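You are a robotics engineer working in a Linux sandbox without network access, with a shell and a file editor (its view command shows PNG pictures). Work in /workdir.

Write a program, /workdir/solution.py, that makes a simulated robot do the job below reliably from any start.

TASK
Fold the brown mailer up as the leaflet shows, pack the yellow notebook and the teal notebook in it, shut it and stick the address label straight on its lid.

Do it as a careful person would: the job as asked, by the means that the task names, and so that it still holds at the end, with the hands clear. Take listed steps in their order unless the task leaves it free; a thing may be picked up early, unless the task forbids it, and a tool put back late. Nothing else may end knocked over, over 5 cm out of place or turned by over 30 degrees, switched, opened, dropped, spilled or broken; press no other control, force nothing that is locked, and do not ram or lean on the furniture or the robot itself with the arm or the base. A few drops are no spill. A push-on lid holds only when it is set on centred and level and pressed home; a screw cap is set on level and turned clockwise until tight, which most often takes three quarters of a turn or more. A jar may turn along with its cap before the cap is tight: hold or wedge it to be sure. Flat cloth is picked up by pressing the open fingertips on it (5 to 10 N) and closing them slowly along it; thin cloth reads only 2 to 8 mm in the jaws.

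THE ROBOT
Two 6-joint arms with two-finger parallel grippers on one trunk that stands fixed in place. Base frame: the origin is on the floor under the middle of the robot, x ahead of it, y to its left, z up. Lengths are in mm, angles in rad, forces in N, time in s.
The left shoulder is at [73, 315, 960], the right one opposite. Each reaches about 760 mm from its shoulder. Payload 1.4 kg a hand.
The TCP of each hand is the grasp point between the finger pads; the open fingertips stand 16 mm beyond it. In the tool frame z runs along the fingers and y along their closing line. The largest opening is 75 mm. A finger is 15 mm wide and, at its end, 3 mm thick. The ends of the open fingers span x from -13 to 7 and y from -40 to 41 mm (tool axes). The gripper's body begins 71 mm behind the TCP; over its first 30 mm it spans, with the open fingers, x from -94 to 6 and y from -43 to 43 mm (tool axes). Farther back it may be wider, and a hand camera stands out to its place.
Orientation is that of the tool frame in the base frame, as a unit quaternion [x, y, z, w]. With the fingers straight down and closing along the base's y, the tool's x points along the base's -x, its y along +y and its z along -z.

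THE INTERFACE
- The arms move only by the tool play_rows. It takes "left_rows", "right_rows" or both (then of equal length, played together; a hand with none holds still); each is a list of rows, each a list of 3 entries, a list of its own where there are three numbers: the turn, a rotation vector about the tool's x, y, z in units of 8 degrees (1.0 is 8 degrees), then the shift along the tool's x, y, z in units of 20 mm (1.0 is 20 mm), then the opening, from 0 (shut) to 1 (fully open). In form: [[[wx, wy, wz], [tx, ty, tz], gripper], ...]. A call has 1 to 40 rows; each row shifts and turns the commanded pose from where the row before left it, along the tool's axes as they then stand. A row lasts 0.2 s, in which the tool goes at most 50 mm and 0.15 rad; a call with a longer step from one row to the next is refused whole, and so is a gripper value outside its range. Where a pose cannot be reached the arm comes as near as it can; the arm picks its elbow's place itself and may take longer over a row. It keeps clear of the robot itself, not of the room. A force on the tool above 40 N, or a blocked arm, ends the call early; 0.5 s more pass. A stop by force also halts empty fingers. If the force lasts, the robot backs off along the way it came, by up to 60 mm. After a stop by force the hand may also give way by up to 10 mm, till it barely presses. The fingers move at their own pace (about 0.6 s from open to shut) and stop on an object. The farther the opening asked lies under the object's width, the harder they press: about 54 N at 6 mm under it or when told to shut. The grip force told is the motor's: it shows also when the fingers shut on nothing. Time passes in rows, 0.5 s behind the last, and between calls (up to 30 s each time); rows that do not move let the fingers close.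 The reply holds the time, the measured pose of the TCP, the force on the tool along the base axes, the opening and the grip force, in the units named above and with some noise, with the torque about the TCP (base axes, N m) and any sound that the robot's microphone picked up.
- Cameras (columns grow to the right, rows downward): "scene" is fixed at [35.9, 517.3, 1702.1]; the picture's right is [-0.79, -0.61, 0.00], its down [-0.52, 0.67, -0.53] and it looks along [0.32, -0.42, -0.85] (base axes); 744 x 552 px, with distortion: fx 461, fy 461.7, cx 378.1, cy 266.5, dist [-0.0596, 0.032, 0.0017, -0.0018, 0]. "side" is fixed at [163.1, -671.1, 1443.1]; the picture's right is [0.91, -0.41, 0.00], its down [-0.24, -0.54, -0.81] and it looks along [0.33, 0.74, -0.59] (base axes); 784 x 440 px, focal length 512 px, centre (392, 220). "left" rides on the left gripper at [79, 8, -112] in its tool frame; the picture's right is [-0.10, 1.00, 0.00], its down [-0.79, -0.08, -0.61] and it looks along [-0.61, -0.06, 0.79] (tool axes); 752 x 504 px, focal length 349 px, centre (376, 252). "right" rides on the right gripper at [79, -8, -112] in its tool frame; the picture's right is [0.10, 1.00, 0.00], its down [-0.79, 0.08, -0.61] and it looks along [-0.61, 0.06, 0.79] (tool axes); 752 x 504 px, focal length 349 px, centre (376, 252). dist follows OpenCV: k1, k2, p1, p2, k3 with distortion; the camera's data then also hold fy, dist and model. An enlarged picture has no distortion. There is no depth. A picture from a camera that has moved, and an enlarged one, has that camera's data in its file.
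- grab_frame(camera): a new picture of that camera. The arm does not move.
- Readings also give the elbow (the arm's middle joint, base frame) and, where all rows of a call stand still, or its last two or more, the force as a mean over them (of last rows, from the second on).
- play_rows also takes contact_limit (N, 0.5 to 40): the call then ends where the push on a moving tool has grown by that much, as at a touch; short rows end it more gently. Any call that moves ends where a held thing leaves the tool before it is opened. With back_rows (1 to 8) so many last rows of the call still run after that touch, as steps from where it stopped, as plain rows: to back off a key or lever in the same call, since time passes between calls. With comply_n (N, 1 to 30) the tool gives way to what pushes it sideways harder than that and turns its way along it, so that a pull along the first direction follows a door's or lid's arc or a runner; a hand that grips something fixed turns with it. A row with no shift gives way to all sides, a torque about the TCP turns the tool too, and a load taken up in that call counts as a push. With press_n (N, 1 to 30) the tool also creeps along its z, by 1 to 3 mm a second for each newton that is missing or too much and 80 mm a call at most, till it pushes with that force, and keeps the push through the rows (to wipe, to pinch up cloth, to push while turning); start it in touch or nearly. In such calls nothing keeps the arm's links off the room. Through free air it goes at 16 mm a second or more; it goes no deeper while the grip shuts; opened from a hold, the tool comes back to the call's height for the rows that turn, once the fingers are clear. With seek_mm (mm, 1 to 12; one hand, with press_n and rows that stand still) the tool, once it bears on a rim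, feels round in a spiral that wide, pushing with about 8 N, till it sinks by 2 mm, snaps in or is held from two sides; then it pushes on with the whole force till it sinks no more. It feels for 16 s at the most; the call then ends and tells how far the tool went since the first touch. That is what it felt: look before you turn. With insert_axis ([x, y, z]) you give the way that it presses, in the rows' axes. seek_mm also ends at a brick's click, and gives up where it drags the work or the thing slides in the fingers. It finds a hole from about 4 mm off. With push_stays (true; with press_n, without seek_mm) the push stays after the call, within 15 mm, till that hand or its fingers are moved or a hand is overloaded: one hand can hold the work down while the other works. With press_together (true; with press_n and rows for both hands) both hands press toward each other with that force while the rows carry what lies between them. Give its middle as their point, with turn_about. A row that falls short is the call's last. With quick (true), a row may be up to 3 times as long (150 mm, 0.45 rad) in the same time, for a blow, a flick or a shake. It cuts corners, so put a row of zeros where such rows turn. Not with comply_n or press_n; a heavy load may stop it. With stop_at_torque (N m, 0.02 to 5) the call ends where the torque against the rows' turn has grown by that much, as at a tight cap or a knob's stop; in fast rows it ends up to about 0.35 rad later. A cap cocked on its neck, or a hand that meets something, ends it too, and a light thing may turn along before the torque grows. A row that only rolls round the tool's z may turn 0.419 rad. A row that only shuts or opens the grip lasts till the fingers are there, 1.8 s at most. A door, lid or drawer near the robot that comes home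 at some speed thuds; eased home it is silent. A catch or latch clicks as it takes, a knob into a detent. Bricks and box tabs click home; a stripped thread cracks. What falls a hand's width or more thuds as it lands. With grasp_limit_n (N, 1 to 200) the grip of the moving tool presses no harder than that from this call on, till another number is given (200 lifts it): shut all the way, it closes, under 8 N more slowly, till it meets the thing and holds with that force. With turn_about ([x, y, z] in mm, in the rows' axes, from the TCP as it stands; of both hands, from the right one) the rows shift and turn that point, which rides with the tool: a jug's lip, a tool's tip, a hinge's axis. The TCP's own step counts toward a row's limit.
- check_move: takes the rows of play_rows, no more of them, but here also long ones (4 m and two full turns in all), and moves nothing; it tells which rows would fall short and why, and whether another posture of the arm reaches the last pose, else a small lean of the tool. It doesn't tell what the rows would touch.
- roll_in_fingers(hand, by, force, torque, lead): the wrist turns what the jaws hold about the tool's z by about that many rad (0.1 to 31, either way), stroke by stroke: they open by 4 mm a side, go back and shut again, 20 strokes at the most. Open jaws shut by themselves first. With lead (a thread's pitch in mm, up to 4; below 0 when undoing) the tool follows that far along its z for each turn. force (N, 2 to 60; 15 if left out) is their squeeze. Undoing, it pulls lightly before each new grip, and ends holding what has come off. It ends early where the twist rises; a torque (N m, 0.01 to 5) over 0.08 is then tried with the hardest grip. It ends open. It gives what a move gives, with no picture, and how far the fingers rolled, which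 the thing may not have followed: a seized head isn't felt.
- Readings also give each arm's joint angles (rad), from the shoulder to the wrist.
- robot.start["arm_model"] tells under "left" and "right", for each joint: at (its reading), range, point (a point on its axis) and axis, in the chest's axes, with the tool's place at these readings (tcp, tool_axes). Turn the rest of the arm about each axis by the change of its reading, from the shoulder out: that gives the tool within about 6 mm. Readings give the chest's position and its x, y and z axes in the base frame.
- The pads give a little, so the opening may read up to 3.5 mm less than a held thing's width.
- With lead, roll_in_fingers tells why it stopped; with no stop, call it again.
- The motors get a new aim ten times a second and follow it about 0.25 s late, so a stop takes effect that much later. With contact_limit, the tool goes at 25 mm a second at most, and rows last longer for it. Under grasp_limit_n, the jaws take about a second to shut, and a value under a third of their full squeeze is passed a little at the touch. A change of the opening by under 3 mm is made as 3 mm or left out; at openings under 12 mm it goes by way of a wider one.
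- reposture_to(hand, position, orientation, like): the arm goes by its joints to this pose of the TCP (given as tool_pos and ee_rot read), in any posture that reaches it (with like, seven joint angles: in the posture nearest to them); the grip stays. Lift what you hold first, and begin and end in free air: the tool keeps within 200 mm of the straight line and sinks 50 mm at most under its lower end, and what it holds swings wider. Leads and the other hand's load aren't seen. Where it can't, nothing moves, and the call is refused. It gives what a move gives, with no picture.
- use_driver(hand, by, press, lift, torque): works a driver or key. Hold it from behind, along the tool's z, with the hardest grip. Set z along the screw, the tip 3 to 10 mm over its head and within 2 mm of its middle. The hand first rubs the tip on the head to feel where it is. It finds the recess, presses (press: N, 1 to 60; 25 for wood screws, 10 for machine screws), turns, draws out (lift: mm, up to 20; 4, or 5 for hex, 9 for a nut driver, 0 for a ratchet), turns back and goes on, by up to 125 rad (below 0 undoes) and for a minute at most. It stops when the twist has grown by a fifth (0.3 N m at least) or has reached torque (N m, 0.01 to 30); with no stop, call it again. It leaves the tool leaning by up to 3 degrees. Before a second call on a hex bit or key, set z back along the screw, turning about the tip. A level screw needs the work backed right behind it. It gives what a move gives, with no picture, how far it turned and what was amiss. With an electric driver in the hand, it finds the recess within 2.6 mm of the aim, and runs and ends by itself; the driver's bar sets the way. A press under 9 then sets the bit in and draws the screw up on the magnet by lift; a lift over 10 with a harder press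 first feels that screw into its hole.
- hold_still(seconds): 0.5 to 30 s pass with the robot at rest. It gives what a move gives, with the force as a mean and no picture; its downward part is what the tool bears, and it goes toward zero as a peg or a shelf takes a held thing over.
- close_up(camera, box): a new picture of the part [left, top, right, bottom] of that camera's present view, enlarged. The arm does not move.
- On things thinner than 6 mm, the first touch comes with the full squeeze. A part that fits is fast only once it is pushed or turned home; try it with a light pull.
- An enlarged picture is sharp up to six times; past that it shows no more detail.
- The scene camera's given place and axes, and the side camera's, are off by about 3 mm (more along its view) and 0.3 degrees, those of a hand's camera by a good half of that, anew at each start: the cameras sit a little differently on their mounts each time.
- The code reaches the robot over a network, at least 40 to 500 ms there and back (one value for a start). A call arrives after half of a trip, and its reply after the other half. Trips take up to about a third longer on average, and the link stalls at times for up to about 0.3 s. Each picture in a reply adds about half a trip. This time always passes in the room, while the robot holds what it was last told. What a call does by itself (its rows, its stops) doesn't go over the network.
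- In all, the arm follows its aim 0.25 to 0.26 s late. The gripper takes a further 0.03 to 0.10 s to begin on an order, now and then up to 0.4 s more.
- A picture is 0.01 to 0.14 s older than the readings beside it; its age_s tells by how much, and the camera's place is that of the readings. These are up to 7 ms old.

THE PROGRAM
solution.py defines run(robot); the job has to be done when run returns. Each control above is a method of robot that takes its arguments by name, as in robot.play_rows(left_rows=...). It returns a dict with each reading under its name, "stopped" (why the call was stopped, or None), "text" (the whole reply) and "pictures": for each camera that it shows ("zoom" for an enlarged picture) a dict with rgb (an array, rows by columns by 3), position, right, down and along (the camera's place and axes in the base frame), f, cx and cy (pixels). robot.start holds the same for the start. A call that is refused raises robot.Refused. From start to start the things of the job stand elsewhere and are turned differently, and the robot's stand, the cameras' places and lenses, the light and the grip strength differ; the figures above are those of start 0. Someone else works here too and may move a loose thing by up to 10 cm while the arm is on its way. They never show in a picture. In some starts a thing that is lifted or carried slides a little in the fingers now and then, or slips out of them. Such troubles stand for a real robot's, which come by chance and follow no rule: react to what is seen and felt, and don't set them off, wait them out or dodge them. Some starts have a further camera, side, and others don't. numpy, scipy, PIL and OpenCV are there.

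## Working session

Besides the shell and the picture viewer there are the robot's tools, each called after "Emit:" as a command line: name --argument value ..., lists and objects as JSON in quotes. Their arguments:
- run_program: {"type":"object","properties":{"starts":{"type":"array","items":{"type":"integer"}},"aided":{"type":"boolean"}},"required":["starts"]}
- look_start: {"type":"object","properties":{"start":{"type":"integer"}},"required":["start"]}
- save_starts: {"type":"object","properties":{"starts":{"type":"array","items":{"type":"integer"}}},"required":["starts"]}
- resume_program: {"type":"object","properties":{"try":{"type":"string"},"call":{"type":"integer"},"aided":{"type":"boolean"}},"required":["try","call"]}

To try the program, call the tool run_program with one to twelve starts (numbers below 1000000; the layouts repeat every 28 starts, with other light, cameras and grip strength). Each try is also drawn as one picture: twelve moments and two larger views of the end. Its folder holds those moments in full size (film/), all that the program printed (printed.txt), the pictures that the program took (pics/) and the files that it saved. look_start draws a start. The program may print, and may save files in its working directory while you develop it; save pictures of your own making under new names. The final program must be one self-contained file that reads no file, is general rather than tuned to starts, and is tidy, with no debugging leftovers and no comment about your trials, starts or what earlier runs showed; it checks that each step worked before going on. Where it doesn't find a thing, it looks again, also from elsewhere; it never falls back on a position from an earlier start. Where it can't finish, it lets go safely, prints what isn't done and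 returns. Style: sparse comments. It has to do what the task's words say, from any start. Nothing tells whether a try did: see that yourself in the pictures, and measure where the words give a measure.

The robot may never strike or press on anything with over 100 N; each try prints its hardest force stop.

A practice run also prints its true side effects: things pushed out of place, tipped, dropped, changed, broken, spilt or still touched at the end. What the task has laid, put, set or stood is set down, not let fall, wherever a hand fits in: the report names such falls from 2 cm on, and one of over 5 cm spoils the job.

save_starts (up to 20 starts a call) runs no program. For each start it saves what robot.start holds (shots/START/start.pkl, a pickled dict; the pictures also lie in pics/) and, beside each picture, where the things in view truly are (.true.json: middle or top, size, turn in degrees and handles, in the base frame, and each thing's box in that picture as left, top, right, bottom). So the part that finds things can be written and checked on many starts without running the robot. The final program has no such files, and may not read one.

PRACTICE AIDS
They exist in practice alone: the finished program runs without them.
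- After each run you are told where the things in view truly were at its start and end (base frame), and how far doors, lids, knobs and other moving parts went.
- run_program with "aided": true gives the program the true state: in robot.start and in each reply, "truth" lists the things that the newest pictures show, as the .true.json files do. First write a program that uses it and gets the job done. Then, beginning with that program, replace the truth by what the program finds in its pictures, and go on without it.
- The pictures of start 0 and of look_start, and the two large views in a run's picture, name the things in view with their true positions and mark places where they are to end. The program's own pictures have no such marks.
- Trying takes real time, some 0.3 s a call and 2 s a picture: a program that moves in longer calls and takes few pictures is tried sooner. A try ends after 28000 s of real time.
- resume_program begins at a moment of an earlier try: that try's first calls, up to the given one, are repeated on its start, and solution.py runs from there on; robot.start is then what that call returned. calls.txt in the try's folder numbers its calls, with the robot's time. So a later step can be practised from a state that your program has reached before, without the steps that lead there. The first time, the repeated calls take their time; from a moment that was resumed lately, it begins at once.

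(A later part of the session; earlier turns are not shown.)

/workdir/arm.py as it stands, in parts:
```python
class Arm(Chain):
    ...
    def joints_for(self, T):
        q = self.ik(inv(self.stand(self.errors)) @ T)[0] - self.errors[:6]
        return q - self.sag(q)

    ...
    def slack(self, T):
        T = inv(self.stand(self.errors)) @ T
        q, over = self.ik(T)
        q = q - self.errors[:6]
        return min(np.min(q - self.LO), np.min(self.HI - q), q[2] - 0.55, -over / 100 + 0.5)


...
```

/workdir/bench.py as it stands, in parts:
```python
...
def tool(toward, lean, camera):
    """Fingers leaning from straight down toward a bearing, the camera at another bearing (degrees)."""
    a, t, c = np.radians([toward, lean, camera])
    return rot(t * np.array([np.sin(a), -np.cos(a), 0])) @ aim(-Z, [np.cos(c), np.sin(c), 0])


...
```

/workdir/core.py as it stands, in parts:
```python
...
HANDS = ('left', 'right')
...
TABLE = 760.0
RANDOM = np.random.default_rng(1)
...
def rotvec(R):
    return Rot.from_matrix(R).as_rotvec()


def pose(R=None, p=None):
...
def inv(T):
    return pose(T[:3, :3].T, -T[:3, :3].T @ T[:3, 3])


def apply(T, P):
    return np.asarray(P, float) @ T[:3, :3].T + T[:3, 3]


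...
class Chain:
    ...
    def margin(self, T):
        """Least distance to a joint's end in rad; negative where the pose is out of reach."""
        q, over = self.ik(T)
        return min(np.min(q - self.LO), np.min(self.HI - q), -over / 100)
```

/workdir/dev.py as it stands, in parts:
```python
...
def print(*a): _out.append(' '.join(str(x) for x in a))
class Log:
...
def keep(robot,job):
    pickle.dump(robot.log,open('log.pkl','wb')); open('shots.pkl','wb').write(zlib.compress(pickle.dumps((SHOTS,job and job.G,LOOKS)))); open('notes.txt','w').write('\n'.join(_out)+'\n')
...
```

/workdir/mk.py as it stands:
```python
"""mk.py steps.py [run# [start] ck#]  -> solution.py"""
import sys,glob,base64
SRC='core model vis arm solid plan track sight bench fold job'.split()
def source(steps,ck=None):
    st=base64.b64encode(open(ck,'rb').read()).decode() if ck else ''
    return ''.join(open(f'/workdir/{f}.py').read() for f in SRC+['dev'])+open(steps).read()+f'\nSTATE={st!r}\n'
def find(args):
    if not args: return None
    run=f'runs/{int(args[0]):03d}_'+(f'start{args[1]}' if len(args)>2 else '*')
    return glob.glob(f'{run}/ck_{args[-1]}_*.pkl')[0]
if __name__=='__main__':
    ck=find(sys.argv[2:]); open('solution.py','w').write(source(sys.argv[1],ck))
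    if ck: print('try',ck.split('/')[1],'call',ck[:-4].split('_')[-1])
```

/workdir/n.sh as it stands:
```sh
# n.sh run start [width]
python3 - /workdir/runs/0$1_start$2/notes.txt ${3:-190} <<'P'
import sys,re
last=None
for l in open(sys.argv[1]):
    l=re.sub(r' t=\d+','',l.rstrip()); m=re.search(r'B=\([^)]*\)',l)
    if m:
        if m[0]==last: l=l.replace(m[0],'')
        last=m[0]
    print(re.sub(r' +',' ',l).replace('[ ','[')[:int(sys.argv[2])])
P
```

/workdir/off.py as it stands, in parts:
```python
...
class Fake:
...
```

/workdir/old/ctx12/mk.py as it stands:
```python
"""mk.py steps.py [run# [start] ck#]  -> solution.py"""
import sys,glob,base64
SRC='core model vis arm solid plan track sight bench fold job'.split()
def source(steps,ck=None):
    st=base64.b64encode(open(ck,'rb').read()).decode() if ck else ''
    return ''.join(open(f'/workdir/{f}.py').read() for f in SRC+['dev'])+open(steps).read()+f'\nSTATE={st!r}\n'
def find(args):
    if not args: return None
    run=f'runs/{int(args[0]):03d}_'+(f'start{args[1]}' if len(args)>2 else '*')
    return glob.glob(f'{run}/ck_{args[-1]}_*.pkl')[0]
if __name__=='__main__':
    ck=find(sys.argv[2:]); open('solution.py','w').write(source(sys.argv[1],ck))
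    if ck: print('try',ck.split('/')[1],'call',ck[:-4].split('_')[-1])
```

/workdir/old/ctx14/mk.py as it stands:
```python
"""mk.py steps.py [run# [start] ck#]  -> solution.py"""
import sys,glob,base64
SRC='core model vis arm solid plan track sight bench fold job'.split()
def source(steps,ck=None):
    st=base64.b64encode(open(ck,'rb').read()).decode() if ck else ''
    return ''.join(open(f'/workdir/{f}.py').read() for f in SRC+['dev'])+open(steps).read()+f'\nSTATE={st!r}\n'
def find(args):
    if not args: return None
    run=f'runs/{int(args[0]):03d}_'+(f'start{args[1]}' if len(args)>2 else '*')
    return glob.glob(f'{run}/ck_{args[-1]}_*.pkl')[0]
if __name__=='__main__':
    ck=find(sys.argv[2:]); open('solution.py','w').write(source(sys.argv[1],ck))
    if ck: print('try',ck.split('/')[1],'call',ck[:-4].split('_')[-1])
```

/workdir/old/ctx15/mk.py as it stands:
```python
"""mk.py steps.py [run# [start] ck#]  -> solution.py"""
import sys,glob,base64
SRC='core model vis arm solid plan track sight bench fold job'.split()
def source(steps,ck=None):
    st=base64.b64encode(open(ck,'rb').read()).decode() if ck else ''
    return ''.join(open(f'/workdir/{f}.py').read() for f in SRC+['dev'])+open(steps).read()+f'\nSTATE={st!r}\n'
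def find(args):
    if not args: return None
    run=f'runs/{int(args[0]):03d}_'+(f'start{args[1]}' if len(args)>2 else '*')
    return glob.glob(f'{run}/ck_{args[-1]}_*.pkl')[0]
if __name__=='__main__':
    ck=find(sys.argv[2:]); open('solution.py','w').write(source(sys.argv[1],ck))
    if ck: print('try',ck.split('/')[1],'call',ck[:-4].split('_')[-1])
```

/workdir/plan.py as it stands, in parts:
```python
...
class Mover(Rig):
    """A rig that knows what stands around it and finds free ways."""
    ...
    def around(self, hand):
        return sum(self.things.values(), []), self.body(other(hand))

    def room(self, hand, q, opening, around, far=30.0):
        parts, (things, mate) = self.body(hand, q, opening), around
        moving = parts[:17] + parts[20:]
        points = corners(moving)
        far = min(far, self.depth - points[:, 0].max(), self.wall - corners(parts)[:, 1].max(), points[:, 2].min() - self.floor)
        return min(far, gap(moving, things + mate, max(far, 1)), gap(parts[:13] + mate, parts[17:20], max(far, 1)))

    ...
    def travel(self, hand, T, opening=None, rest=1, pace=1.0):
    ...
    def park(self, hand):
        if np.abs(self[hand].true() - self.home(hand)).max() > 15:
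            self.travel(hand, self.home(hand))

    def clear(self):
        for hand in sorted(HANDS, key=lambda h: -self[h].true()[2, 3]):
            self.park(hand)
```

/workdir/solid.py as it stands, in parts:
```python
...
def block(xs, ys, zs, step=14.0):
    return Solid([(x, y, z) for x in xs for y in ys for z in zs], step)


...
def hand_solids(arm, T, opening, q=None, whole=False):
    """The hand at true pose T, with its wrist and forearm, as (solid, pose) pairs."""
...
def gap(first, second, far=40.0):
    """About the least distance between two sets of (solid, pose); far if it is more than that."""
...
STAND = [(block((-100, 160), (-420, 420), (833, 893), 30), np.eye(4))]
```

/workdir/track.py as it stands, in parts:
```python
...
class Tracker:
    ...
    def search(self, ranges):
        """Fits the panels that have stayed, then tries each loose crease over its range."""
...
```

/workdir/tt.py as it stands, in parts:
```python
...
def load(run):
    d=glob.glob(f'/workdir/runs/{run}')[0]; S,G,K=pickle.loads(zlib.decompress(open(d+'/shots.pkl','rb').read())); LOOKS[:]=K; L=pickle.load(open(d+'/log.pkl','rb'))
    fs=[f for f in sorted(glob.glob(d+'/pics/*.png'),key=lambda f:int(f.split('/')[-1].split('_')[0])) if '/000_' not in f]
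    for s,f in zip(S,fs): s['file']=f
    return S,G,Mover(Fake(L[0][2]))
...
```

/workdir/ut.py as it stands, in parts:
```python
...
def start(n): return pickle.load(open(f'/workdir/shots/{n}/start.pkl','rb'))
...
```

View /workdir/v/a.jpg

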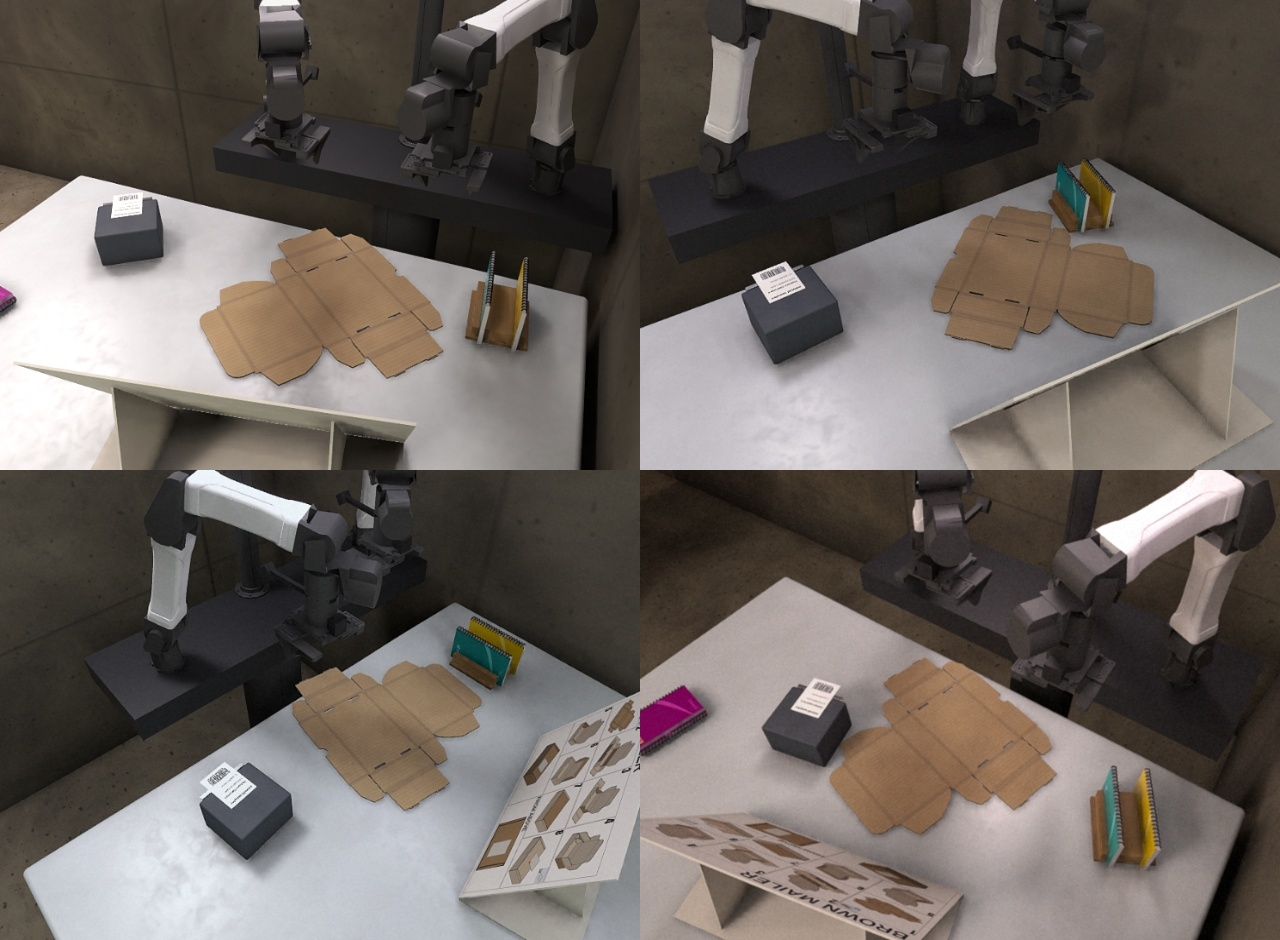

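```bash
cd /workdir && cat > st.py <<'E'
def run(robot):
    robot=Log(robot); rig=Mover(robot); rig.floor=TABLE+100; data=[]
    try:
        rig.clear()
        for hand in HANDS:
            arm=rig[hand]; s=arm.s
            for k in range(6):
                while True:
                    R=tool(RANDOM.uniform(0,360),RANDOM.uniform(5,55),RANDOM.uniform(0,360)); T=pose(R,[370,60*s,930])
                    if arm.slack(T)>.3 and arm.margin(pose(R,[280,0,720]))>.1 and rig.room(hand,arm.joints_for(T),0,rig.around(hand))>20: break
                rig.travel(hand,T,0,rest=3)
                for j in range(14):
                    A=pose(R,[380,s*RANDOM.uniform(-60,160),RANDOM.uniform(640,800) if j<11 else RANDOM.uniform(800,1000)])
                    seq=[A]+[pose(None,[-6*i,0,0])@A for i in range(1,40)]
                    last,rows=arm.cmd,[]
                    for P in seq:
                        D=inv(last)@P; last=P
                        rows.append([(rotvec(D[:3,:3])/np.radians(8)).tolist(),(D[:3,3]/20).tolist(),0.0])
                    r=robot.r.check_move(**{hand+'_rows':rows})
                    data.append((hand,seq,r['text']))
            rig.park(hand)
    except Exception: print(traceback.format_exc()[-1200:])
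    pickle.dump(data,open('probe.pkl','wb')); keep(robot,None)
E
python mk.py st.py
```

```text
(no output)
```

Emit:
run_program --starts '[21]' --aided true

```text
start 21: the program ran to its end; ended at 125 s after 184 calls; force stops 0; side effects: none; picture: runs/067_start21/film.png
truly, at the start (base frame, mm): brown mailer middle [340.0, -13.0, 761.0], turned -104.0 degrees; yellow notebook middle [358.0, 367.0, 815.0], turned 180.0 degrees; brown mailer inside top [344.0, -14.0, 763.0], turned -104.0 degrees; teal notebook middle [385.0, 318.0, 815.0], turned 180.0 degrees; address label middle [489.0, -255.0, 835.0], turned -76.0 degrees; brown mailer left front ear middle [287.0, 127.0, 762.0], turned to -0.0 degrees (shut 90.0, open 0.0); brown mailer left wall top middle [377.0, 132.0, 761.0], turned to 0.0 degrees (shut 90.0, open 0.0); brown mailer left inner wall middle [383.0, 159.0, 761.0], turned to 0.0 degrees (shut 90.0, open 0.0); brown mailer left outer wall middle [370.0, 106.0, 762.0], turned to -0.0 degrees (shut 90.0, open 0.0); brown mailer front wall middle [256.0, 8.0, 762.0], turned to 0.0 degrees (shut 90.0, open 0.0); brown mailer right front ear middle [227.0, -110.0, 761.0], turned to 0.0 degrees (shut 90.0, open 0.0); brown mailer right outer wall middle [310.0, -131.0, 761.0], turned to 0.0 degrees (shut 90.0, open 0.0); brown mailer right wall top middle [303.0, -158.0, 761.0], turned to 0.0 degrees (shut 90.0, open 0.0); brown mailer left back ear middle [453.0, 85.0, 761.0], turned to 0.0 degrees (shut 90.0, open 0.0); sample holder middle [371.0, 343.0, 776.0], turned -61.0 degrees; brown mailer right inner wall middle [296.0, -184.0, 761.0], turned to 0.0 degrees (shut 90.0, open 0.0)
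truly, at the end (base frame, mm): brown mailer middle [340.0, -13.0, 761.0], turned -104.0 degrees; yellow notebook middle [358.0, 367.0, 815.0], turned 180.0 degrees; brown mailer inside top [344.0, -14.0, 763.0], turned -104.0 degrees; teal notebook middle [385.0, 318.0, 815.0], turned 180.0 degrees; address label middle [489.0, -255.0, 835.0], turned -76.0 degrees; sample holder middle [371.0, 343.0, 776.0], turned -61.0 degrees; brown mailer right inner wall middle [296.0, -184.0, 761.0], turned to 0.0 degrees (shut 90.0, open 0.0); brown mailer right wall top middle [303.0, -158.0, 761.0], turned to 0.0 degrees (shut 90.0, open 0.0); brown mailer left inner wall middle [383.0, 159.0, 761.0], turned to 0.0 degrees (shut 90.0, open 0.0); label feeder middle [529.0, -245.0, 797.0], turned -76.0 degrees; brown mailer right outer wall middle [310.0, -131.0, 761.0], turned to 0.0 degrees (shut 90.0, open 0.0); brown mailer right back ear middle [392.0, -152.0, 761.0], turned to 0.0 degrees (shut 90.0, open 0.0); brown mailer left front ear middle [287.0, 127.0, 762.0], turned to -0.0 degrees (shut 90.0, open 0.0); brown mailer left wall top middle [377.0, 132.0, 761.0], turned to 0.0 degrees (shut 90.0, open 0.0); brown mailer right front ear middle [227.0, -110.0, 761.0], turned to 0.0 degrees (shut 90.0, open 0.0); brown mailer left outer wall middle [370.0, 106.0, 762.0], turned to -0.0 degrees (shut 90.0, open 0.0)
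truly, parts that move: brown mailer left front ear turns from 90 (shut) to 0 (open) degrees: -0 at the start, -0 to -0 on the way, -0 at the end; brown mailer left wall top turns from 90 (shut) to 0 (open) degrees: 0 at the start, 0 to 0 on the way, 0 at the end; brown mailer left inner wall turns from 90 (shut) to 0 (open) degrees: 0 at the start, 0 to 0 on the way, 0 at the end; brown mailer left outer wall turns from 90 (shut) to 0 (open) degrees: -0 at the start, -0 to -0 on the way, -0 at the end; brown mailer front wall turns from 90 (shut) to 0 (open) degrees: 0 at the start, 0 to 0 on the way, 0 at the end; brown mailer right front ear turns from 90 (shut) to 0 (open) degrees: 0 at the start, 0 to 0 on the way, 0 at the end; brown mailer right outer wall turns from 90 (shut) to 0 (open) degrees: 0 at the start, 0 to 0 on the way, 0 at the end; brown mailer right wall top turns from 90 (shut) to 0 (open) degrees: 0 at the start, 0 to 0 on the way, 0 at the end
```

```bash
cd /workdir && : > st.py && cat runs/067_start21/notes.txt | head; python - <<'E'
import pickle
D=pickle.load(open('runs/067_start21/probe.pkl','rb'))
print(len(D))
for h,seq,t in D[:3]: print(h,seq[0][:3,3],t[:700],'\n')
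E
```

```text
168
left [380.         122.09457064 705.47186182] left hand would fall short: row 18, 19, 20, 21, 22, 23, 24, 25, 26, 27, 28, 29, 30, 31, 32, 33, 34, 35, 36, 37, 38, 39, 40 (row 18: the arm would meet the robot's body; short by 8.0 mm and 0.0 rad; no clear posture reaches the last pose from here) 

left [380.          60.91061129 644.40945812] left hand would fall short: row 26, 27, 28, 29, 30, 31, 32, 33, 34, 35, 36, 37, 38, 39, 40 (row 26: the arm would meet the robot's body; short by 5.0 mm and 0.0 rad; no clear posture reaches the last pose from here) 

left [380.         105.77288391 726.10293012] left hand would fall short: row 17, 18, 19, 20, 21, 22, 23, 24, 25, 26, 27, 28, 29, 30, 31, 32, 33, 34, 35, 36, 37, 38, 39, 40 (row 17: the arm would meet the robot's body; short by 6.0 mm and 0.0 rad; no clear posture reaches the last pose from here) 
```

```bash
cd /workdir && cat > /tmp/p.py <<'E'
import sys; sys.path.insert(0,'/workdir'); sys.argv=sys.argv[:1]
from off import *
D=pickle.load(open('runs/067_start21/probe.pkl','rb'))
rig=Mover(Fake(ut.start(21)))
out=[]
for h,seq,t in D:
    m=re.search(r"\(row (\d+): ([^;]*); short by ([\d.]+)",t)
    if not m: out.append((h,seq[-1],None)); continue
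    if 'body' not in m[2] or int(m[1])<2: continue
    r=int(m[1]); T=pose(None,[float(m[3]),0,0])@seq[r-1]
    parts=hand_solids(rig[h],T,0,whole=True)
    g=[gap([p],STAND,80) for p in parts]; k=int(np.argmin(g))
    low=[]
    for i,(s,P) in enumerate(parts[:17]):
        pts=apply(P,s.points); pts=pts[pts[:,2]<833]
        if len(pts): j=np.argmin(np.maximum(pts[:,0],np.abs(pts[:,1])+60)); low.append((round(max(pts[j,0],abs(pts[j,1])+60)),i,pts[j].round()))
    out.append((h,T,(k,g[k],min(low,key=lambda x:x[0]) if low else None)))
pickle.dump(out,open('/tmp/probe_out.pkl','wb'))
print(len(out),sum(o[2] is None for o in out))
import collections
by=collections.defaultdict(list)
for h,T,o in out:
    if o: by[o[0]].append(round(o[1]))
for k in sorted(by): print(k,sorted(by[k]))
for h,T,o in out:
    if o and o[1]>12: print(h,T[:3,3].round(),o[0],round(o[1]),o[2])
E
python /tmp/p.py
```

```text
168 22
1 [-2]
4 [-20, -17]
8 [-30, -29, -22, -20, -18, -14, -5, -5, -5, -4, -3, -3, -2, -2, -2, -1, -1, -1, -1]
9 [-16, -12, -11, -10, -10, -7, -7, -2, -1, 0, 0]
11 [-30, -29, -29, -28, -27, -19, -18, -17, -15, -9, -8, -8, -7, -7, -6, -5, -5, -3, -2, -2, -2, -2, -2, -2, -2, -1, -1, 0, 0, 1, 1, 1, 2, 2, 2, 2, 2, 2, 2, 2, 2, 2, 3, 4, 4, 5, 5, 5, 6, 7]
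14 [-18, -16, -16, -14, -11, -10, -9, -8, -7, -7, -6, -6, -6, -6, -6, -6, -5, -4, -4, -3, -2, -2, -2, -2, -1, -1, 0, 0, 0, 1, 1, 1, 3, 5, 5, 5]
16 [-3, 2]
19 [7, 7, 7, 7, 7, 7, 7, 7, 7, 8, 8, 8, 8, 8, 8, 8, 8, 9, 9, 9, 9, 9, 9, 9, 9]
```

```bash
cd /workdir && sed -i 's/for p in parts\]; k=/for p in parts[:17]]; k=/; s/o\[1\]>12/o[1]>6/' /tmp/p.py && python /tmp/p.py
```

```text
168 22
1 [-2]
4 [-20, -17]
8 [-30, -29, -22, -20, -18, -14, -5, -5, -5, -4, -3, -3, -2, -2, -2, -1, -1, -1, -1, 17]
9 [-16, -12, -11, -10, -10, -7, -7, -2, -1, 0, 0, 16, 18]
11 [-30, -29, -29, -28, -27, -19, -18, -17, -15, -9, -8, -8, -7, -7, -6, -5, -5, -3, -2, -2, -2, -2, -2, -2, -2, -1, -1, 0, 0, 1, 1, 1, 2, 2, 2, 2, 2, 2, 2, 2, 2, 2, 3, 4, 4, 5, 5, 5, 6, 7, 8, 9, 10, 11, 14, 14, 16, 16, 18, 18, 20, 21, 22, 23, 23, 23, 24, 27, 29, 29]
14 [-18, -16, -16, -14, -11, -10, -9, -8, -7, -7, -6, -6, -6, -6, -6, -6, -5, -4, -4, -3, -2, -2, -2, -2, -1, -1, 0, 0, 0, 1, 1, 1, 3, 5, 5, 5, 10, 28]
16 [-3, 2]
left [286. 122. 705.] 11 22 (215, 12, array([215., 154., 816.]))
left [290. 106. 726.] 11 9 (204, 11, array([195., 144., 801.]))
left [289.   7. 713.] 11 18 (157, 11, array([157.,  63., 807.]))
left [285. -31. 704.] 11 23 (153, 11, array([153.,  25., 799.]))
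left [277.  -6. 681.] 11 24 (156, 11, array([156.,  33., 798.]))
left [277. -44. 681.] 11 23 (156, 11, array([156.,  -5., 798.]))
left [282. -32. 700.] 11 7 (161, 11, array([161.,   8., 817.]))
left [281. -15. 685.] 11 20 (160, 11, array([160.,  24., 802.]))
left [225. -11. 730.] 8 17 (152, 11, array([152.,  92., 771.]))
left [245. 101. 736.] 11 21 (191, 8, array([191., 126., 808.]))
left [222. 152. 726.] 9 18 (201, 8, array([201., 137., 811.]))
left [220. 110. 725.] 9 16 (177, 8, array([177., 117., 788.]))
left [217.   1. 661.] 14 10 (88, 11, array([ 88.,  24., 775.]))
left [291. -34. 698.] 11 18 (162, 11, array([162., -11., 811.]))
left [281.  -3. 682.] 11 29 (152, 11, array([152.,  20., 795.]))
right [ 276. -135.  691.] 11 11 (212, 11, array([ 169., -152.,  789.]))
right [276. -25. 694.] 11 10 (161, 11, array([161., -80., 811.]))
right [291. -67. 795.] 11 6 (195, 8, array([195., -71., 829.]))
right [285. -49. 724.] 11 8 (166, 11, array([ 165., -106.,  802.]))
right [265. -53. 689.] 14 28 (165, 11, array([ 157., -105.,  760.]))
right [292. -79. 701.] 11 14 (163, 11, array([ 163., -100.,  813.]))
right [ 290. -123.  697.] 11 16 (181, 11, array([ 173., -121.,  786.]))
right [292. -45. 702.] 11 14 (159, 11, array([159., -77., 808.]))
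right [277. -75. 680.] 11 29 (152, 11, array([152., -85., 798.]))
right [251. -66. 661.] 11 27 (151, 11, array([151., -44., 800.]))
right [ 262. -128.  675.] 11 16 (163, 11, array([ 163., -102.,  793.]))
right [257.  60. 666.] 11 23 (157, 11, array([157.,  82., 805.]))
```

```bash
cd /workdir && cat > /tmp/p2.py <<'E'
import sys; sys.path.insert(0,'/workdir'); sys.argv=sys.argv[:1]
from off import *
D=pickle.load(open('runs/067_start21/probe.pkl','rb'))
rig=Mover(Fake(ut.start(21)))
rows=[]
for n,(h,seq,t) in enumerate(D):
    m=re.search(r"\(row (\d+): ([^;]*); short by ([\d.]+) mm and ([\d.]+)",t)
    if m and ('body' not in m[2] or int(m[1])<2): continue
    T=pose(None,[float(m[3]),0,0])@seq[int(m[1])-1] if m else seq[-1]
    parts=hand_solids(rig[h],T,0,whole=True)
    G=lambda ks:round(gap([parts[k] for k in ks],STAND,99))
    cam=apply(parts[11][1],parts[11][0].centre)
    rows.append((n//14,T[2,3].round(),T[1,3].round(),T[0,3].round(),bool(m),G(range(8)),G([8]),G([9,10]),G([11,12]),G([13,14,15]),G([16]),cam.round().tolist()))
for r in sorted(rows):
    if r[0] in (0,1,2,3,4,5): print(*[int(x) if isinstance(x,float) else x for x in r])
E
python /tmp/p2.py
```

```text
0 644 61 235 True 99 82 15 60 -4 9 [127.0, 120.0, 730.0]
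0 682 -15 226 True 72 52 6 27 -1 31 [118.0, 43.0, 767.0]
0 684 59 231 True 73 54 11 28 1 43 [123.0, 118.0, 770.0]
0 685 105 232 True 73 54 12 28 1 47 [124.0, 164.0, 770.0]
0 704 -31 285 True 86 65 64 23 43 49 [177.0, 28.0, 790.0]
0 705 122 286 True 86 64 64 22 41 59 [178.0, 181.0, 791.0]
0 713 7 289 True 80 58 69 18 46 52 [181.0, 65.0, 798.0]
0 726 106 290 True 70 49 70 9 54 69 [182.0, 164.0, 812.0]
0 756 152 290 True 59 56 70 -2 69 87 [182.0, 210.0, 841.0]
0 766 13 290 True 56 62 70 -2 73 80 [182.0, 71.0, 852.0]
0 797 47 208 True 9 -8 17 -29 45 99 [100.0, 105.0, 882.0]
0 823 54 192 True -7 -14 17 -6 63 99 [84.0, 112.0, 909.0]
0 955 77 146 False 44 99 99 99 99 99 [38.0, 136.0, 1041.0]
0 994 -25 146 False 76 99 99 99 99 99 [38.0, 34.0, 1079.0]
1 664 152 275 True 63 61 22 60 -10 17 [234.0, 273.0, 741.0]
1 674 2 251 True 48 50 -2 43 -16 22 [210.0, 123.0, 752.0]
1 734 33 231 True 25 5 -11 12 -1 71 [190.0, 154.0, 811.0]
1 743 -58 229 True 23 2 -10 7 -1 66 [188.0, 63.0, 820.0]
1 746 135 228 True 22 1 -7 8 8 91 [187.0, 256.0, 823.0]
1 748 -55 228 True 22 0 -10 8 2 67 [187.0, 67.0, 825.0]
1 763 -6 228 True 22 -2 -2 8 15 76 [187.0, 115.0, 840.0]
1 769 81 228 True 18 -3 -1 8 21 89 [187.0, 202.0, 846.0]
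1 772 142 227 True 18 -5 1 7 24 94 [186.0, 264.0, 849.0]
1 774 98 227 True 16 -5 -1 7 22 96 [186.0, 220.0, 851.0]
1 783 46 227 True 19 -5 3 7 29 93 [186.0, 167.0, 860.0]
1 875 -24 149 True -17 23 65 35 99 99 [108.0, 98.0, 952.0]
1 965 -46 146 False 49 99 99 99 99 99 [105.0, 75.0, 1042.0]
1 966 -13 146 False 46 99 99 99 99 99 [105.0, 108.0, 1043.0]
2 658 21 204 True 86 64 28 41 -6 10 [103.0, 47.0, 765.0]
2 681 -44 277 True 96 85 95 23 54 59 [176.0, -18.0, 788.0]
2 681 -6 277 True 94 86 94 24 52 58 [176.0, 20.0, 788.0]
2 685 -15 281 True 96 88 99 20 52 56 [180.0, 11.0, 793.0]
2 700 -32 282 True 93 84 99 7 62 60 [181.0, -6.0, 807.0]
2 712 20 283 True 88 76 99 4 64 58 [182.0, 46.0, 819.0]
2 734 40 283 True 81 75 99 2 68 63 [182.0, 66.0, 841.0]
2 746 33 283 True 81 73 99 2 75 66 [182.0, 59.0, 854.0]
2 752 108 283 True 78 78 99 2 79 76 [182.0, 134.0, 859.0]
2 756 125 281 True 74 73 99 0 78 78 [180.0, 151.0, 863.0]
2 799 -17 188 True 6 -2 24 -7 46 99 [87.0, 9.0, 907.0]
2 863 9 173 True -2 12 40 56 78 99 [72.0, 35.0, 970.0]
2 958 110 146 False 39 89 99 99 99 99 [45.0, 137.0, 1065.0]
2 994 67 146 False 68 99 99 99 99 99 [45.0, 93.0, 1102.0]
3 689 55 238 True 21 27 9 50 -14 28 [289.0, 174.0, 765.0]
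3 698 107 246 True 17 23 10 51 -4 37 [297.0, 226.0, 773.0]
3 703 -19 251 True 18 22 13 59 0 41 [302.0, 100.0, 778.0]
3 704 152 253 True 19 21 17 62 5 49 [304.0, 271.0, 779.0]
3 751 78 256 True 6 -1 20 59 32 84 [307.0, 197.0, 826.0]
3 757 -33 256 True 13 -1 20 60 31 72 [307.0, 86.0, 832.0]
3 775 -9 256 True 17 -1 16 62 40 85 [307.0, 110.0, 850.0]
3 776 5 256 True 13 -1 20 60 37 87 [307.0, 124.0, 851.0]
3 791 27 237 True -2 -18 6 49 41 98 [288.0, 146.0, 866.0]
3 796 26 231 True -8 -22 7 47 42 99 [282.0, 145.0, 871.0]
3 798 -16 228 True -11 -20 5 40 40 94 [279.0, 103.0, 873.0]
3 876 81 150 True -20 20 53 37 94 99 [201.0, 200.0, 951.0]
3 899 -56 146 False -11 43 76 50 99 99 [197.0, 63.0, 974.0]
3 901 24 146 False -9 45 74 54 99 99 [197.0, 143.0, 976.0]
4 644 107 250 True 89 74 41 75 -1 7 [181.0, 231.0, 693.0]
4 652 -5 242 True 80 65 35 67 -3 1 [173.0, 119.0, 701.0]
4 660 45 242 True 77 62 37 66 -6 10 [173.0, 168.0, 710.0]
4 699 38 201 True 41 21 -4 25 -11 29 [132.0, 162.0, 749.0]
4 725 110 220 True 38 18 16 22 17 60 [151.0, 234.0, 774.0]
4 726 152 222 True 40 20 18 20 21 65 [153.0, 275.0, 776.0]
4 730 -11 225 True 39 17 21 20 19 61 [156.0, 112.0, 779.0]
4 736 101 245 True 46 26 40 21 29 79 [176.0, 224.0, 785.0]
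4 765 3 249 True 37 32 46 5 48 81 [180.0, 127.0, 814.0]
4 767 25 249 True 36 30 47 4 49 83 [180.0, 149.0, 816.0]
4 778 73 249 True 33 32 50 -1 53 92 [180.0, 196.0, 827.0]
4 807 75 249 True 47 29 55 -3 68 99 [180.0, 198.0, 856.0]
4 832 66 186 True -9 -7 18 -29 59 99 [117.0, 189.0, 881.0]
4 935 -19 146 False 21 62 94 66 99 99 [77.0, 104.0, 984.0]
5 644 147 205 True 99 85 16 58 -7 14 [95.0, 156.0, 745.0]
5 661 1 217 True 93 72 28 43 10 20 [107.0, 11.0, 763.0]
5 668 -50 210 True 86 65 21 37 5 21 [100.0, -40.0, 769.0]
5 682 -3 281 True 96 81 83 29 61 59 [171.0, 7.0, 784.0]
5 698 -34 291 True 92 86 95 18 70 70 [181.0, -24.0, 799.0]
5 726 -18 291 True 91 91 99 2 78 74 [181.0, -8.0, 827.0]
5 736 -39 291 True 91 89 99 2 81 74 [181.0, -30.0, 837.0]
5 755 -28 291 True 93 84 99 2 89 80 [181.0, -18.0, 856.0]
5 767 150 280 True 82 78 91 -9 86 92 [170.0, 160.0, 869.0]
5 775 88 191 True 9 3 17 -30 33 97 [81.0, 98.0, 876.0]
5 793 39 188 True 6 0 17 -19 39 99 [78.0, 49.0, 894.0]
5 807 73 185 True 3 -1 18 -5 53 99 [75.0, 83.0, 908.0]
5 820 3 182 True 0 -3 19 8 62 99 [72.0, 13.0, 921.0]
5 930 103 146 False 20 95 99 99 99 99 [36.0, 113.0, 1031.0]
```

```bash
cd /workdir && cat > /tmp/p3.py <<'E'
import sys; sys.path.insert(0,'/workdir'); sys.argv=sys.argv[:1]
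from off import *
D=pickle.load(open('runs/067_start21/probe.pkl','rb'))
rig=Mover(Fake(ut.start(21)))
P=[]
for n,(h,seq,t) in enumerate(D):
    m=re.search(r"\(row (\d+): ([^;]*); short by ([\d.]+) mm and ([\d.]+)",t)
    if m and ('body' not in m[2] or int(m[1])<2): continue
    T=pose(None,[float(m[3]),0,0])@seq[int(m[1])-1] if m else seq[-1]
    P.append((bool(m),hand_solids(rig[h],T,0,whole=True)[:17]))
for lo,hi in ((833,893),(800,852),(800,860),(790,850),(795,855),(805,865),(800,893)):
    S=[(block((-100,160),(-420,420),(lo,hi),30),np.eye(4))]
    g=np.array([gap(p,S,99) for ok,p in P if ok]); f=np.array([gap(p,S,99) for ok,p in P if not ok])
    print(lo,hi,np.percentile(g,[0,10,25,50,75,90,100]).round(),f.min().round())
for n in (0,3,12,13,20,21,27): print(n,ut.start(n)['chest position'],ut.start(n)['arm_model']['left']['joints'][0] if 'joints' in ut.start(n)['arm_model']['left'] else '')
E
python /tmp/p3.py
```

```text
833 893 [-30. -17.  -7.  -2.   3.  17.  29.] -21.0
800 852 [-8. -3. -1.  2.  4.  5. 15.] 9.0
800 860 [-8. -4. -2. -0.  2.  4. 15.] 1.0
790 850 [-10.  -5.  -3.   1.   3.   6.   9.] 11.0
795 855 [-9. -4. -2.  1.  2.  4. 10.] 6.0
805 865 [-9. -5. -3. -0.  2.  4. 17.] -4.0
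800 893 [-37. -17.  -7.  -3.  -0.   2.  10.] -21.0
0 [0.2, -0.0, 959.9] 
3 [-0.0, -0.0, 959.8] 
12 [-0.1, -0.1, 959.9] 
13 [0.0, 0.2, 959.9] 
20 [0.1, 0.0, 959.7] 
21 [-0.1, -0.1, 959.8] 
27 [-0.0, -0.0, 959.9] 
```

```bash
cd /workdir && for s in 0 13 20 27 21; do echo "--- $s"; bash n.sh 66 $s 150 | sed -n '1,/== fold a side wall/p' | grep -E '^settle|^dragged|==' | sed -E 's/ \|[lr] e=.*//' | awk '/^settle/{printf "%s ",$0; next} {print}' | sed -E 's/real=[0-9]+ cpu=[0-9]+//' | cut -c1-150 | head -16; done
```

```text
--- 0
== find the things 0 #0 
== lift the front wall 0 #66 
settle [455.7 116.5 -112. ] 53899 -> [400 150 170] 15 8 dragged 3.0 to [386.1 158.4 175.5] #72 B=(379.5,124.5,-139.2)
settle [380.5 124.9 -139.2] 7995 -> [400 150 170] 11 10 dragged 3.0 to [404.9 156.3 157.3] #81 B=(386.1,153.7,-167.0)
settle [386.7 153. -166.9] 33 -> [400 150 170] 8 12 dragged 1.0 to [403.3 149.2 164.2] #88 B=(393.7,154.9,179.5)
settle [394.9 155.3 179.4] 14 -> None 4 14 == fold the back wall 0 #102 
settle [394.3 155.5 179.4] 14 -> None 4 4 == fold the front wall 0 #157 
settle [394.5 157.8 -177.9] 17 -> None 7 6 == fold a side wall 0 #186 
--- 13
== find the things 0 #0 
== lift the front wall 0 #65 
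settle [544. -161.6 109.4] 48986 -> [400 -195 10] 24 11 dragged 2.0 to [439. -203.3 35.1] #70 B=(474.5,-183.6,85.5)
settle [473.5 -184.1 85.4] 27820 -> [400 -195 10] 21 13 dragged 3.0 to [381.6 -197.7 16.1] #78 B=(414.7,-197.9,57.0)
settle [415.5 -199.8 56.9] 8885 -> [400 -195 10] 17 15 dragged 2.0 to [396.1 -193.8 -1.7] #86 B=(407.4,-190.9,32.2)
settle [406.3 -191.6 31.9] 1646 -> [400 -195 10] 13 17 dragged 1.0 to [398.4 -195.9 4.5] #93 B=(406.8,-195.8,19.1)
settle [407.4 -196.9 18.8] 1555 -> [400 -195 10] 12 19 dragged 1.0 to [398.2 -194.5 7.8] #100 B=(403.1,-195.9,13.7)
settle [402.3 -197.3 13.4] 558 -> [400 -195 10] 11 21 dragged 0.0 to [399.4 -194.4 9.2] #107 B=(402.5,-195.1,13.3)
settle [402.8 -197.1 13.3] 87 -> [400 -195 10] 11 23 dragged 0.0 to [399.3 -194.5 9.2] #114
settle [402.1 -195.8 13.3] 57 -> [400 -195 10] 11 25 dragged 0.0 to [399.5 -194.8 9.2] #121
settle [403.4 -194.1 13.2] 47 -> [400 -195 10] 11 27 dragged 0.0 to [399.1 -195.2 9.2] #127 B=(400.6,-196.0,13.2)
settle [400.3 -197.5 12.9] 57 -> [400 -195 10] 11 29 dragged 0.0 to [399.9 -194.4 9.3] #134 B=(401.5,-193.1,12.3)
settle [401.6 -191.9 12.2] 14 -> None 4 31 == fold the back wall 0 #147 
settle [401.3 -193.2 12.2] 17 -> None 7 2 == fold the front wall 0 #190 
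settle [401.6 -192.5 12. ] 14 -> None 4 3 == fold the front wall 1 #204 
settle [401.2 -191.4 11.8] 12 -> None 2 2 == fold a side wall 0 #233 
--- 20
== find the things 0 #0 
== lift the front wall 0 #69 
settle [529.5 -67. 47.3] 12784 -> [427.5 -150. 10. ] 14 4 dragged 1.0 to [420.8 -152. 13.2] #74 B=(482.8,-130.0,37.3)
settle [481.4 -129.7 37. ] 5897 -> [427.5 -150. 10. ] 10 6 dragged 1.0 to [414. -155.1 3.2] #82 B=(447.9,-146.6,27.3)
settle [447.9 -146.4 27.1] 759 -> [427.5 -150. 10. ] 8 8 dragged 1.0 to [422.4 -150.9 5.7] #89 B=(433.7,-150.5,19.3)
settle [433.8 -150.7 19.2] 14 -> None 4 10 == fold the back wall 0 #103 
settle [433. -147. 19.2] 13 -> None 3 2 == fold the front wall 0 #145 
settle [433.3 -145.2 19.3] 13 -> None 3 3 == fold a side wall 0 #174 
--- 27
== find the things 0 #0 
== lift the front wall 0 #69 
settle [437.8 -93. 66.5] 9757 -> [400 -120 10] 18 16 dragged 3.0 to [390.6 -126.7 -4.1] #74 B=(426.3,-140.9,49.1)
settle [426.5 -140.1 49. ] 2557 -> [400 -135 10] 15 19 dragged 2.0 to [393.4 -133.7 0.3] #82 B=(416.1,-154.3,39.1)
settle [413.4 -155. 38.8] 1685 -> [385 -150 10] 14 22 dragged 1.0 to [377.9 -148.7 2.8] #89 B=(401.4,-160.9,32.4)
settle [401.9 -161.4 32.5] 218 -> [385 -150 10] 13 24 dragged 1.0 to [380.8 -147.1 4.4] #97 B=(391.4,-159.8,27.3)
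settle [389.2 -161.2 27.2] 146 -> [385 -150 10] 13 26 dragged 1.0 to [383.9 -147.2 5.7] #105 B=(391.3,-157.6,22.8)
settle [389.3 -157.6 22.8] 44 -> [385 -150 10] 12 28 dragged 1.0 to [383.9 -148.1 6.8] #113 B=(389.4,-160.1,18.7)
settle [387.6 -161.8 18.5] 34 -> [385 -150 10] 12 30 dragged 1.0 to [384.3 -147.1 7.9] #121 B=(387.1,-154.4,16.0)
settle [388.2 -153.6 15.9] 14 -> None 4 32 == fold the back wall 0 #135 
settle [385.6 -152.5 15.7] 15 -> None 5 2 
--- 21
== find the things 0 #0 
== lift the front wall 0 #67 
settle [340.2 -14.5 -104.3] 18121 -> [400 90 170] 24 17 dragged 1.0 to [339.9 97.4 -148.9] #71 B=(330.5,54.7,-115.6)
settle [329.9 54. -115.5] 11209 -> [400 90 170] 20 19 dragged 3.0 to [398.8 99. 163.9] #80 B=(375.5,85.4,-142.1)
settle [373.4 84.8 -142.2] 6414 -> [400 90 170] 17 21 dragged 2.0 to [406.6 91.3 158.1] #88 B=(395.5,91.7,-163.8)
settle [394.7 91.4 -163.5] 344 -> [400 90 170] 15 23 dragged 2.0 to [401.3 89.6 163.4] #96 B=(397.9,94.7,-176.5)
settle [397.4 93.8 -176.4] 225 -> [400 90 170] 12 25 dragged 1.0 to [400.6 89. 166.6] #103 B=(397.9,93.2,176.1)
settle [398. 92.8 176.3] 77 -> [400 90 170] 12 27 dragged 1.0 to [400.5 89.3 168.4] #110 B=(398.5,92.5,172.0)
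settle [398.5 92. 172.3] 52 -> [400 90 170] 11 29 dragged 0.0 to [400.4 89.5 169.4] #117 B=(399.5,90.5,172.0)
settle [400.7 90.9 172. ] 45 -> [400 90 170] 11 31 dragged 0.0 to [399.8 89.8 169.5] #124 B=(399.5,90.5,172.0)
settle [399.1 90.5 172. ] 47 -> [400 90 170] 11 33 dragged 0.0 to [400.2 89.9 169.5] #131 B=(399.5,90.1,172.0)
settle [399.8 89.5 172. ] 44 -> [400 90 170] 11 35 dragged 0.0 to [400.1 90.1 169.5] #138 B=(399.8,90.7,171.7)
settle [398.8 91.2 171.8] 44 -> [400 90 170] 11 37 dragged 0.0 to [400.3 89.7 169.5] #145 B=(400.9,89.6,171.3)
settle [400.9 88.9 171.5] 37 -> [400 90 170] 11 39 dragged 0.0 to [399.8 90.3 169.6] #152 B=(400.1,90.7,171.1)
settle [399.8 91.3 171.2] 30 -> [400 90 170] 11 41 == fold the back wall 0 #166 
settle [400.1 90.7 171.4] 33 -> [400 90 170] 11 12 dragged 0.0 to [400. 89.8 169.7] #170
```

```bash
cd /workdir && for s in 27 0 20; do echo "--- $s"; bash n.sh 66 $s 170 | sed -n '/== fold the back wall 0/,/== fold the \(front\|back\) wall [01] #[0-9]* real=[0-9]* cpu=[0-9]*$/p' | grep -E '^sweep|^under|^over' | head -16; done
```

```text
--- 27
under #168 |l e=[-0.7 0.3 -0.7] F=[0.2 1.4 1.9] w=0 |r e=[-1.9 -3.8 -10. ] F=[-1. 0.9 -19.9] w=0
sweep 27 lag 0 rho 202/200 R 1.3 #169 lid=8 back=20
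sweep 46 lag 0 rho 197/196 R 1.4 #170 tuck=3 lid=14 back=36
sweep 66 lag -0 rho 190/189 R 1.4 #171 back=56
sweep 87 lag -0 rho 172/168 R 1.3 #172 lid=12 back=78
sweep 105 lag 0 rho 134/136 R 1.2 #173 B=(386.0,-154.9,16.0) tuck=2 lid=10 back=97
sweep 142 lag -141 rho 3/36 R 6.0 #175 lid=3 back=87
sweep 155 lag -122 rho 4/36 R 0.0 #176 
over #177 B=(386.0,-155.1,16.2) |l e=[-4.8 30.2 -18.9] F=[-0.8 -6.8 -1.9] w=0 |r e=[-2.7 -3.8 -10.4] F=[-1. 0.8 -19.7] w=0
--- 0
under #135 |r e=[-2.5 3. -0.4] F=[0.3 -0.7 -1.5] w=0 |l e=[3.2 -3. -7.7] F=[0.3 0.7 -20.5] w=0
sweep 27 lag 0 rho 203/200 R 1.3 #136 back=20 lid=9
sweep 47 lag -0 rho 199/196 R 1.4 #137 back=37 lid=13 tuck=3
sweep 67 lag -0 rho 191/188 R 1.4 #138 back=56
sweep 87 lag 0 rho 171/168 R 1.3 #139 back=78 lid=11 tuck=2
sweep 105 lag -0 rho 134/136 R 1.3 #140 back=99 lid=10
sweep 142 lag 4 rho 35/36 R 6.0 #142 B=(393.6,155.0,179.5) bearR=-4 back=136 bearL=-4 lid=1
sweep 150 lag 11 rho 36/36 R 6.3 #143 bearR=-8 back=139 bearL=-8
sweep 151 lag 11 rho 37/36 R 7.1 #144 bearR=-11 back=140 bearL=-11
sweep 152 lag 12 rho 38/36 R 7.9 #145 bearR=-14 back=142 bearL=-14
sweep 152 lag 12 rho 38/36 R 8.7 #146 bearR=-17 bearL=-17
sweep 153 lag 10 rho 38/36 R 9.5 #147 bearR=-19 back=143 bearL=-19
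sweep 155 lag 12 rho 38/36 R 10.3 #148 bearR=-22 back=144 bearL=-22
over #149 B=(393.7,155.2,179.3) bearR=-27 back=146 bearL=-27 |r e=[-1.8 4.1 2.1] F=[-0.2 -6. -11.8] w=0 |l e=[3.2 -3.3 -8.2] F=[0.3 1. -20.5] w=0
--- 20
under #123 |l e=[-1. 2.8 -1.1] F=[0.1 0.1 0.2] w=0 |r e=[-1.3 -2.7 -8.7] F=[-0.9 0.8 -20.3] w=0
sweep 28 lag 0 rho 202/200 R 1.3 #124 lid=9 back=21
sweep 48 lag -0 rho 198/196 R 1.4 #125 tuck=3 lid=13 back=38
sweep 68 lag 0 rho 188/187 R 1.3 #126 back=58
sweep 88 lag -0 rho 169/166 R 1.3 #127 tuck=2 lid=11 back=80
sweep 105 lag -0 rho 136/136 R 1.2 #128 lid=10 back=99
sweep 142 lag 7 rho 25/36 R 6.0 #130 bearL=-2 lid=1 back=136
sweep 147 lag 12 rho 27/36 R 6.5 #131 bearL=-4 back=137
sweep 147 lag 11 rho 26/36 R 7.4 #132 bearL=-6 back=138
sweep 148 lag 11 rho 27/36 R 8.1 #133 B=(433.5,-146.6,19.2) bearL=-8 back=139
sweep 149 lag 11 rho 27/36 R 8.9 #134 bearL=-10 back=140
sweep 150 lag 11 rho 26/36 R 9.7 #135 B=(433.5,-146.8,19.3) bearL=-13 back=141
sweep 151 lag 12 rho 27/36 R 10.5 #136 bearL=-15 back=142
over #137 B=(433.5,-147.0,19.3) bearL=-18 |l e=[-0.9 12.2 -5.1] F=[-0.1 -7.5 -10.6] w=0 |r e=[-0.5 -3.3 -8.6] F=[-0.5 1.3 -20.8] w=0
```

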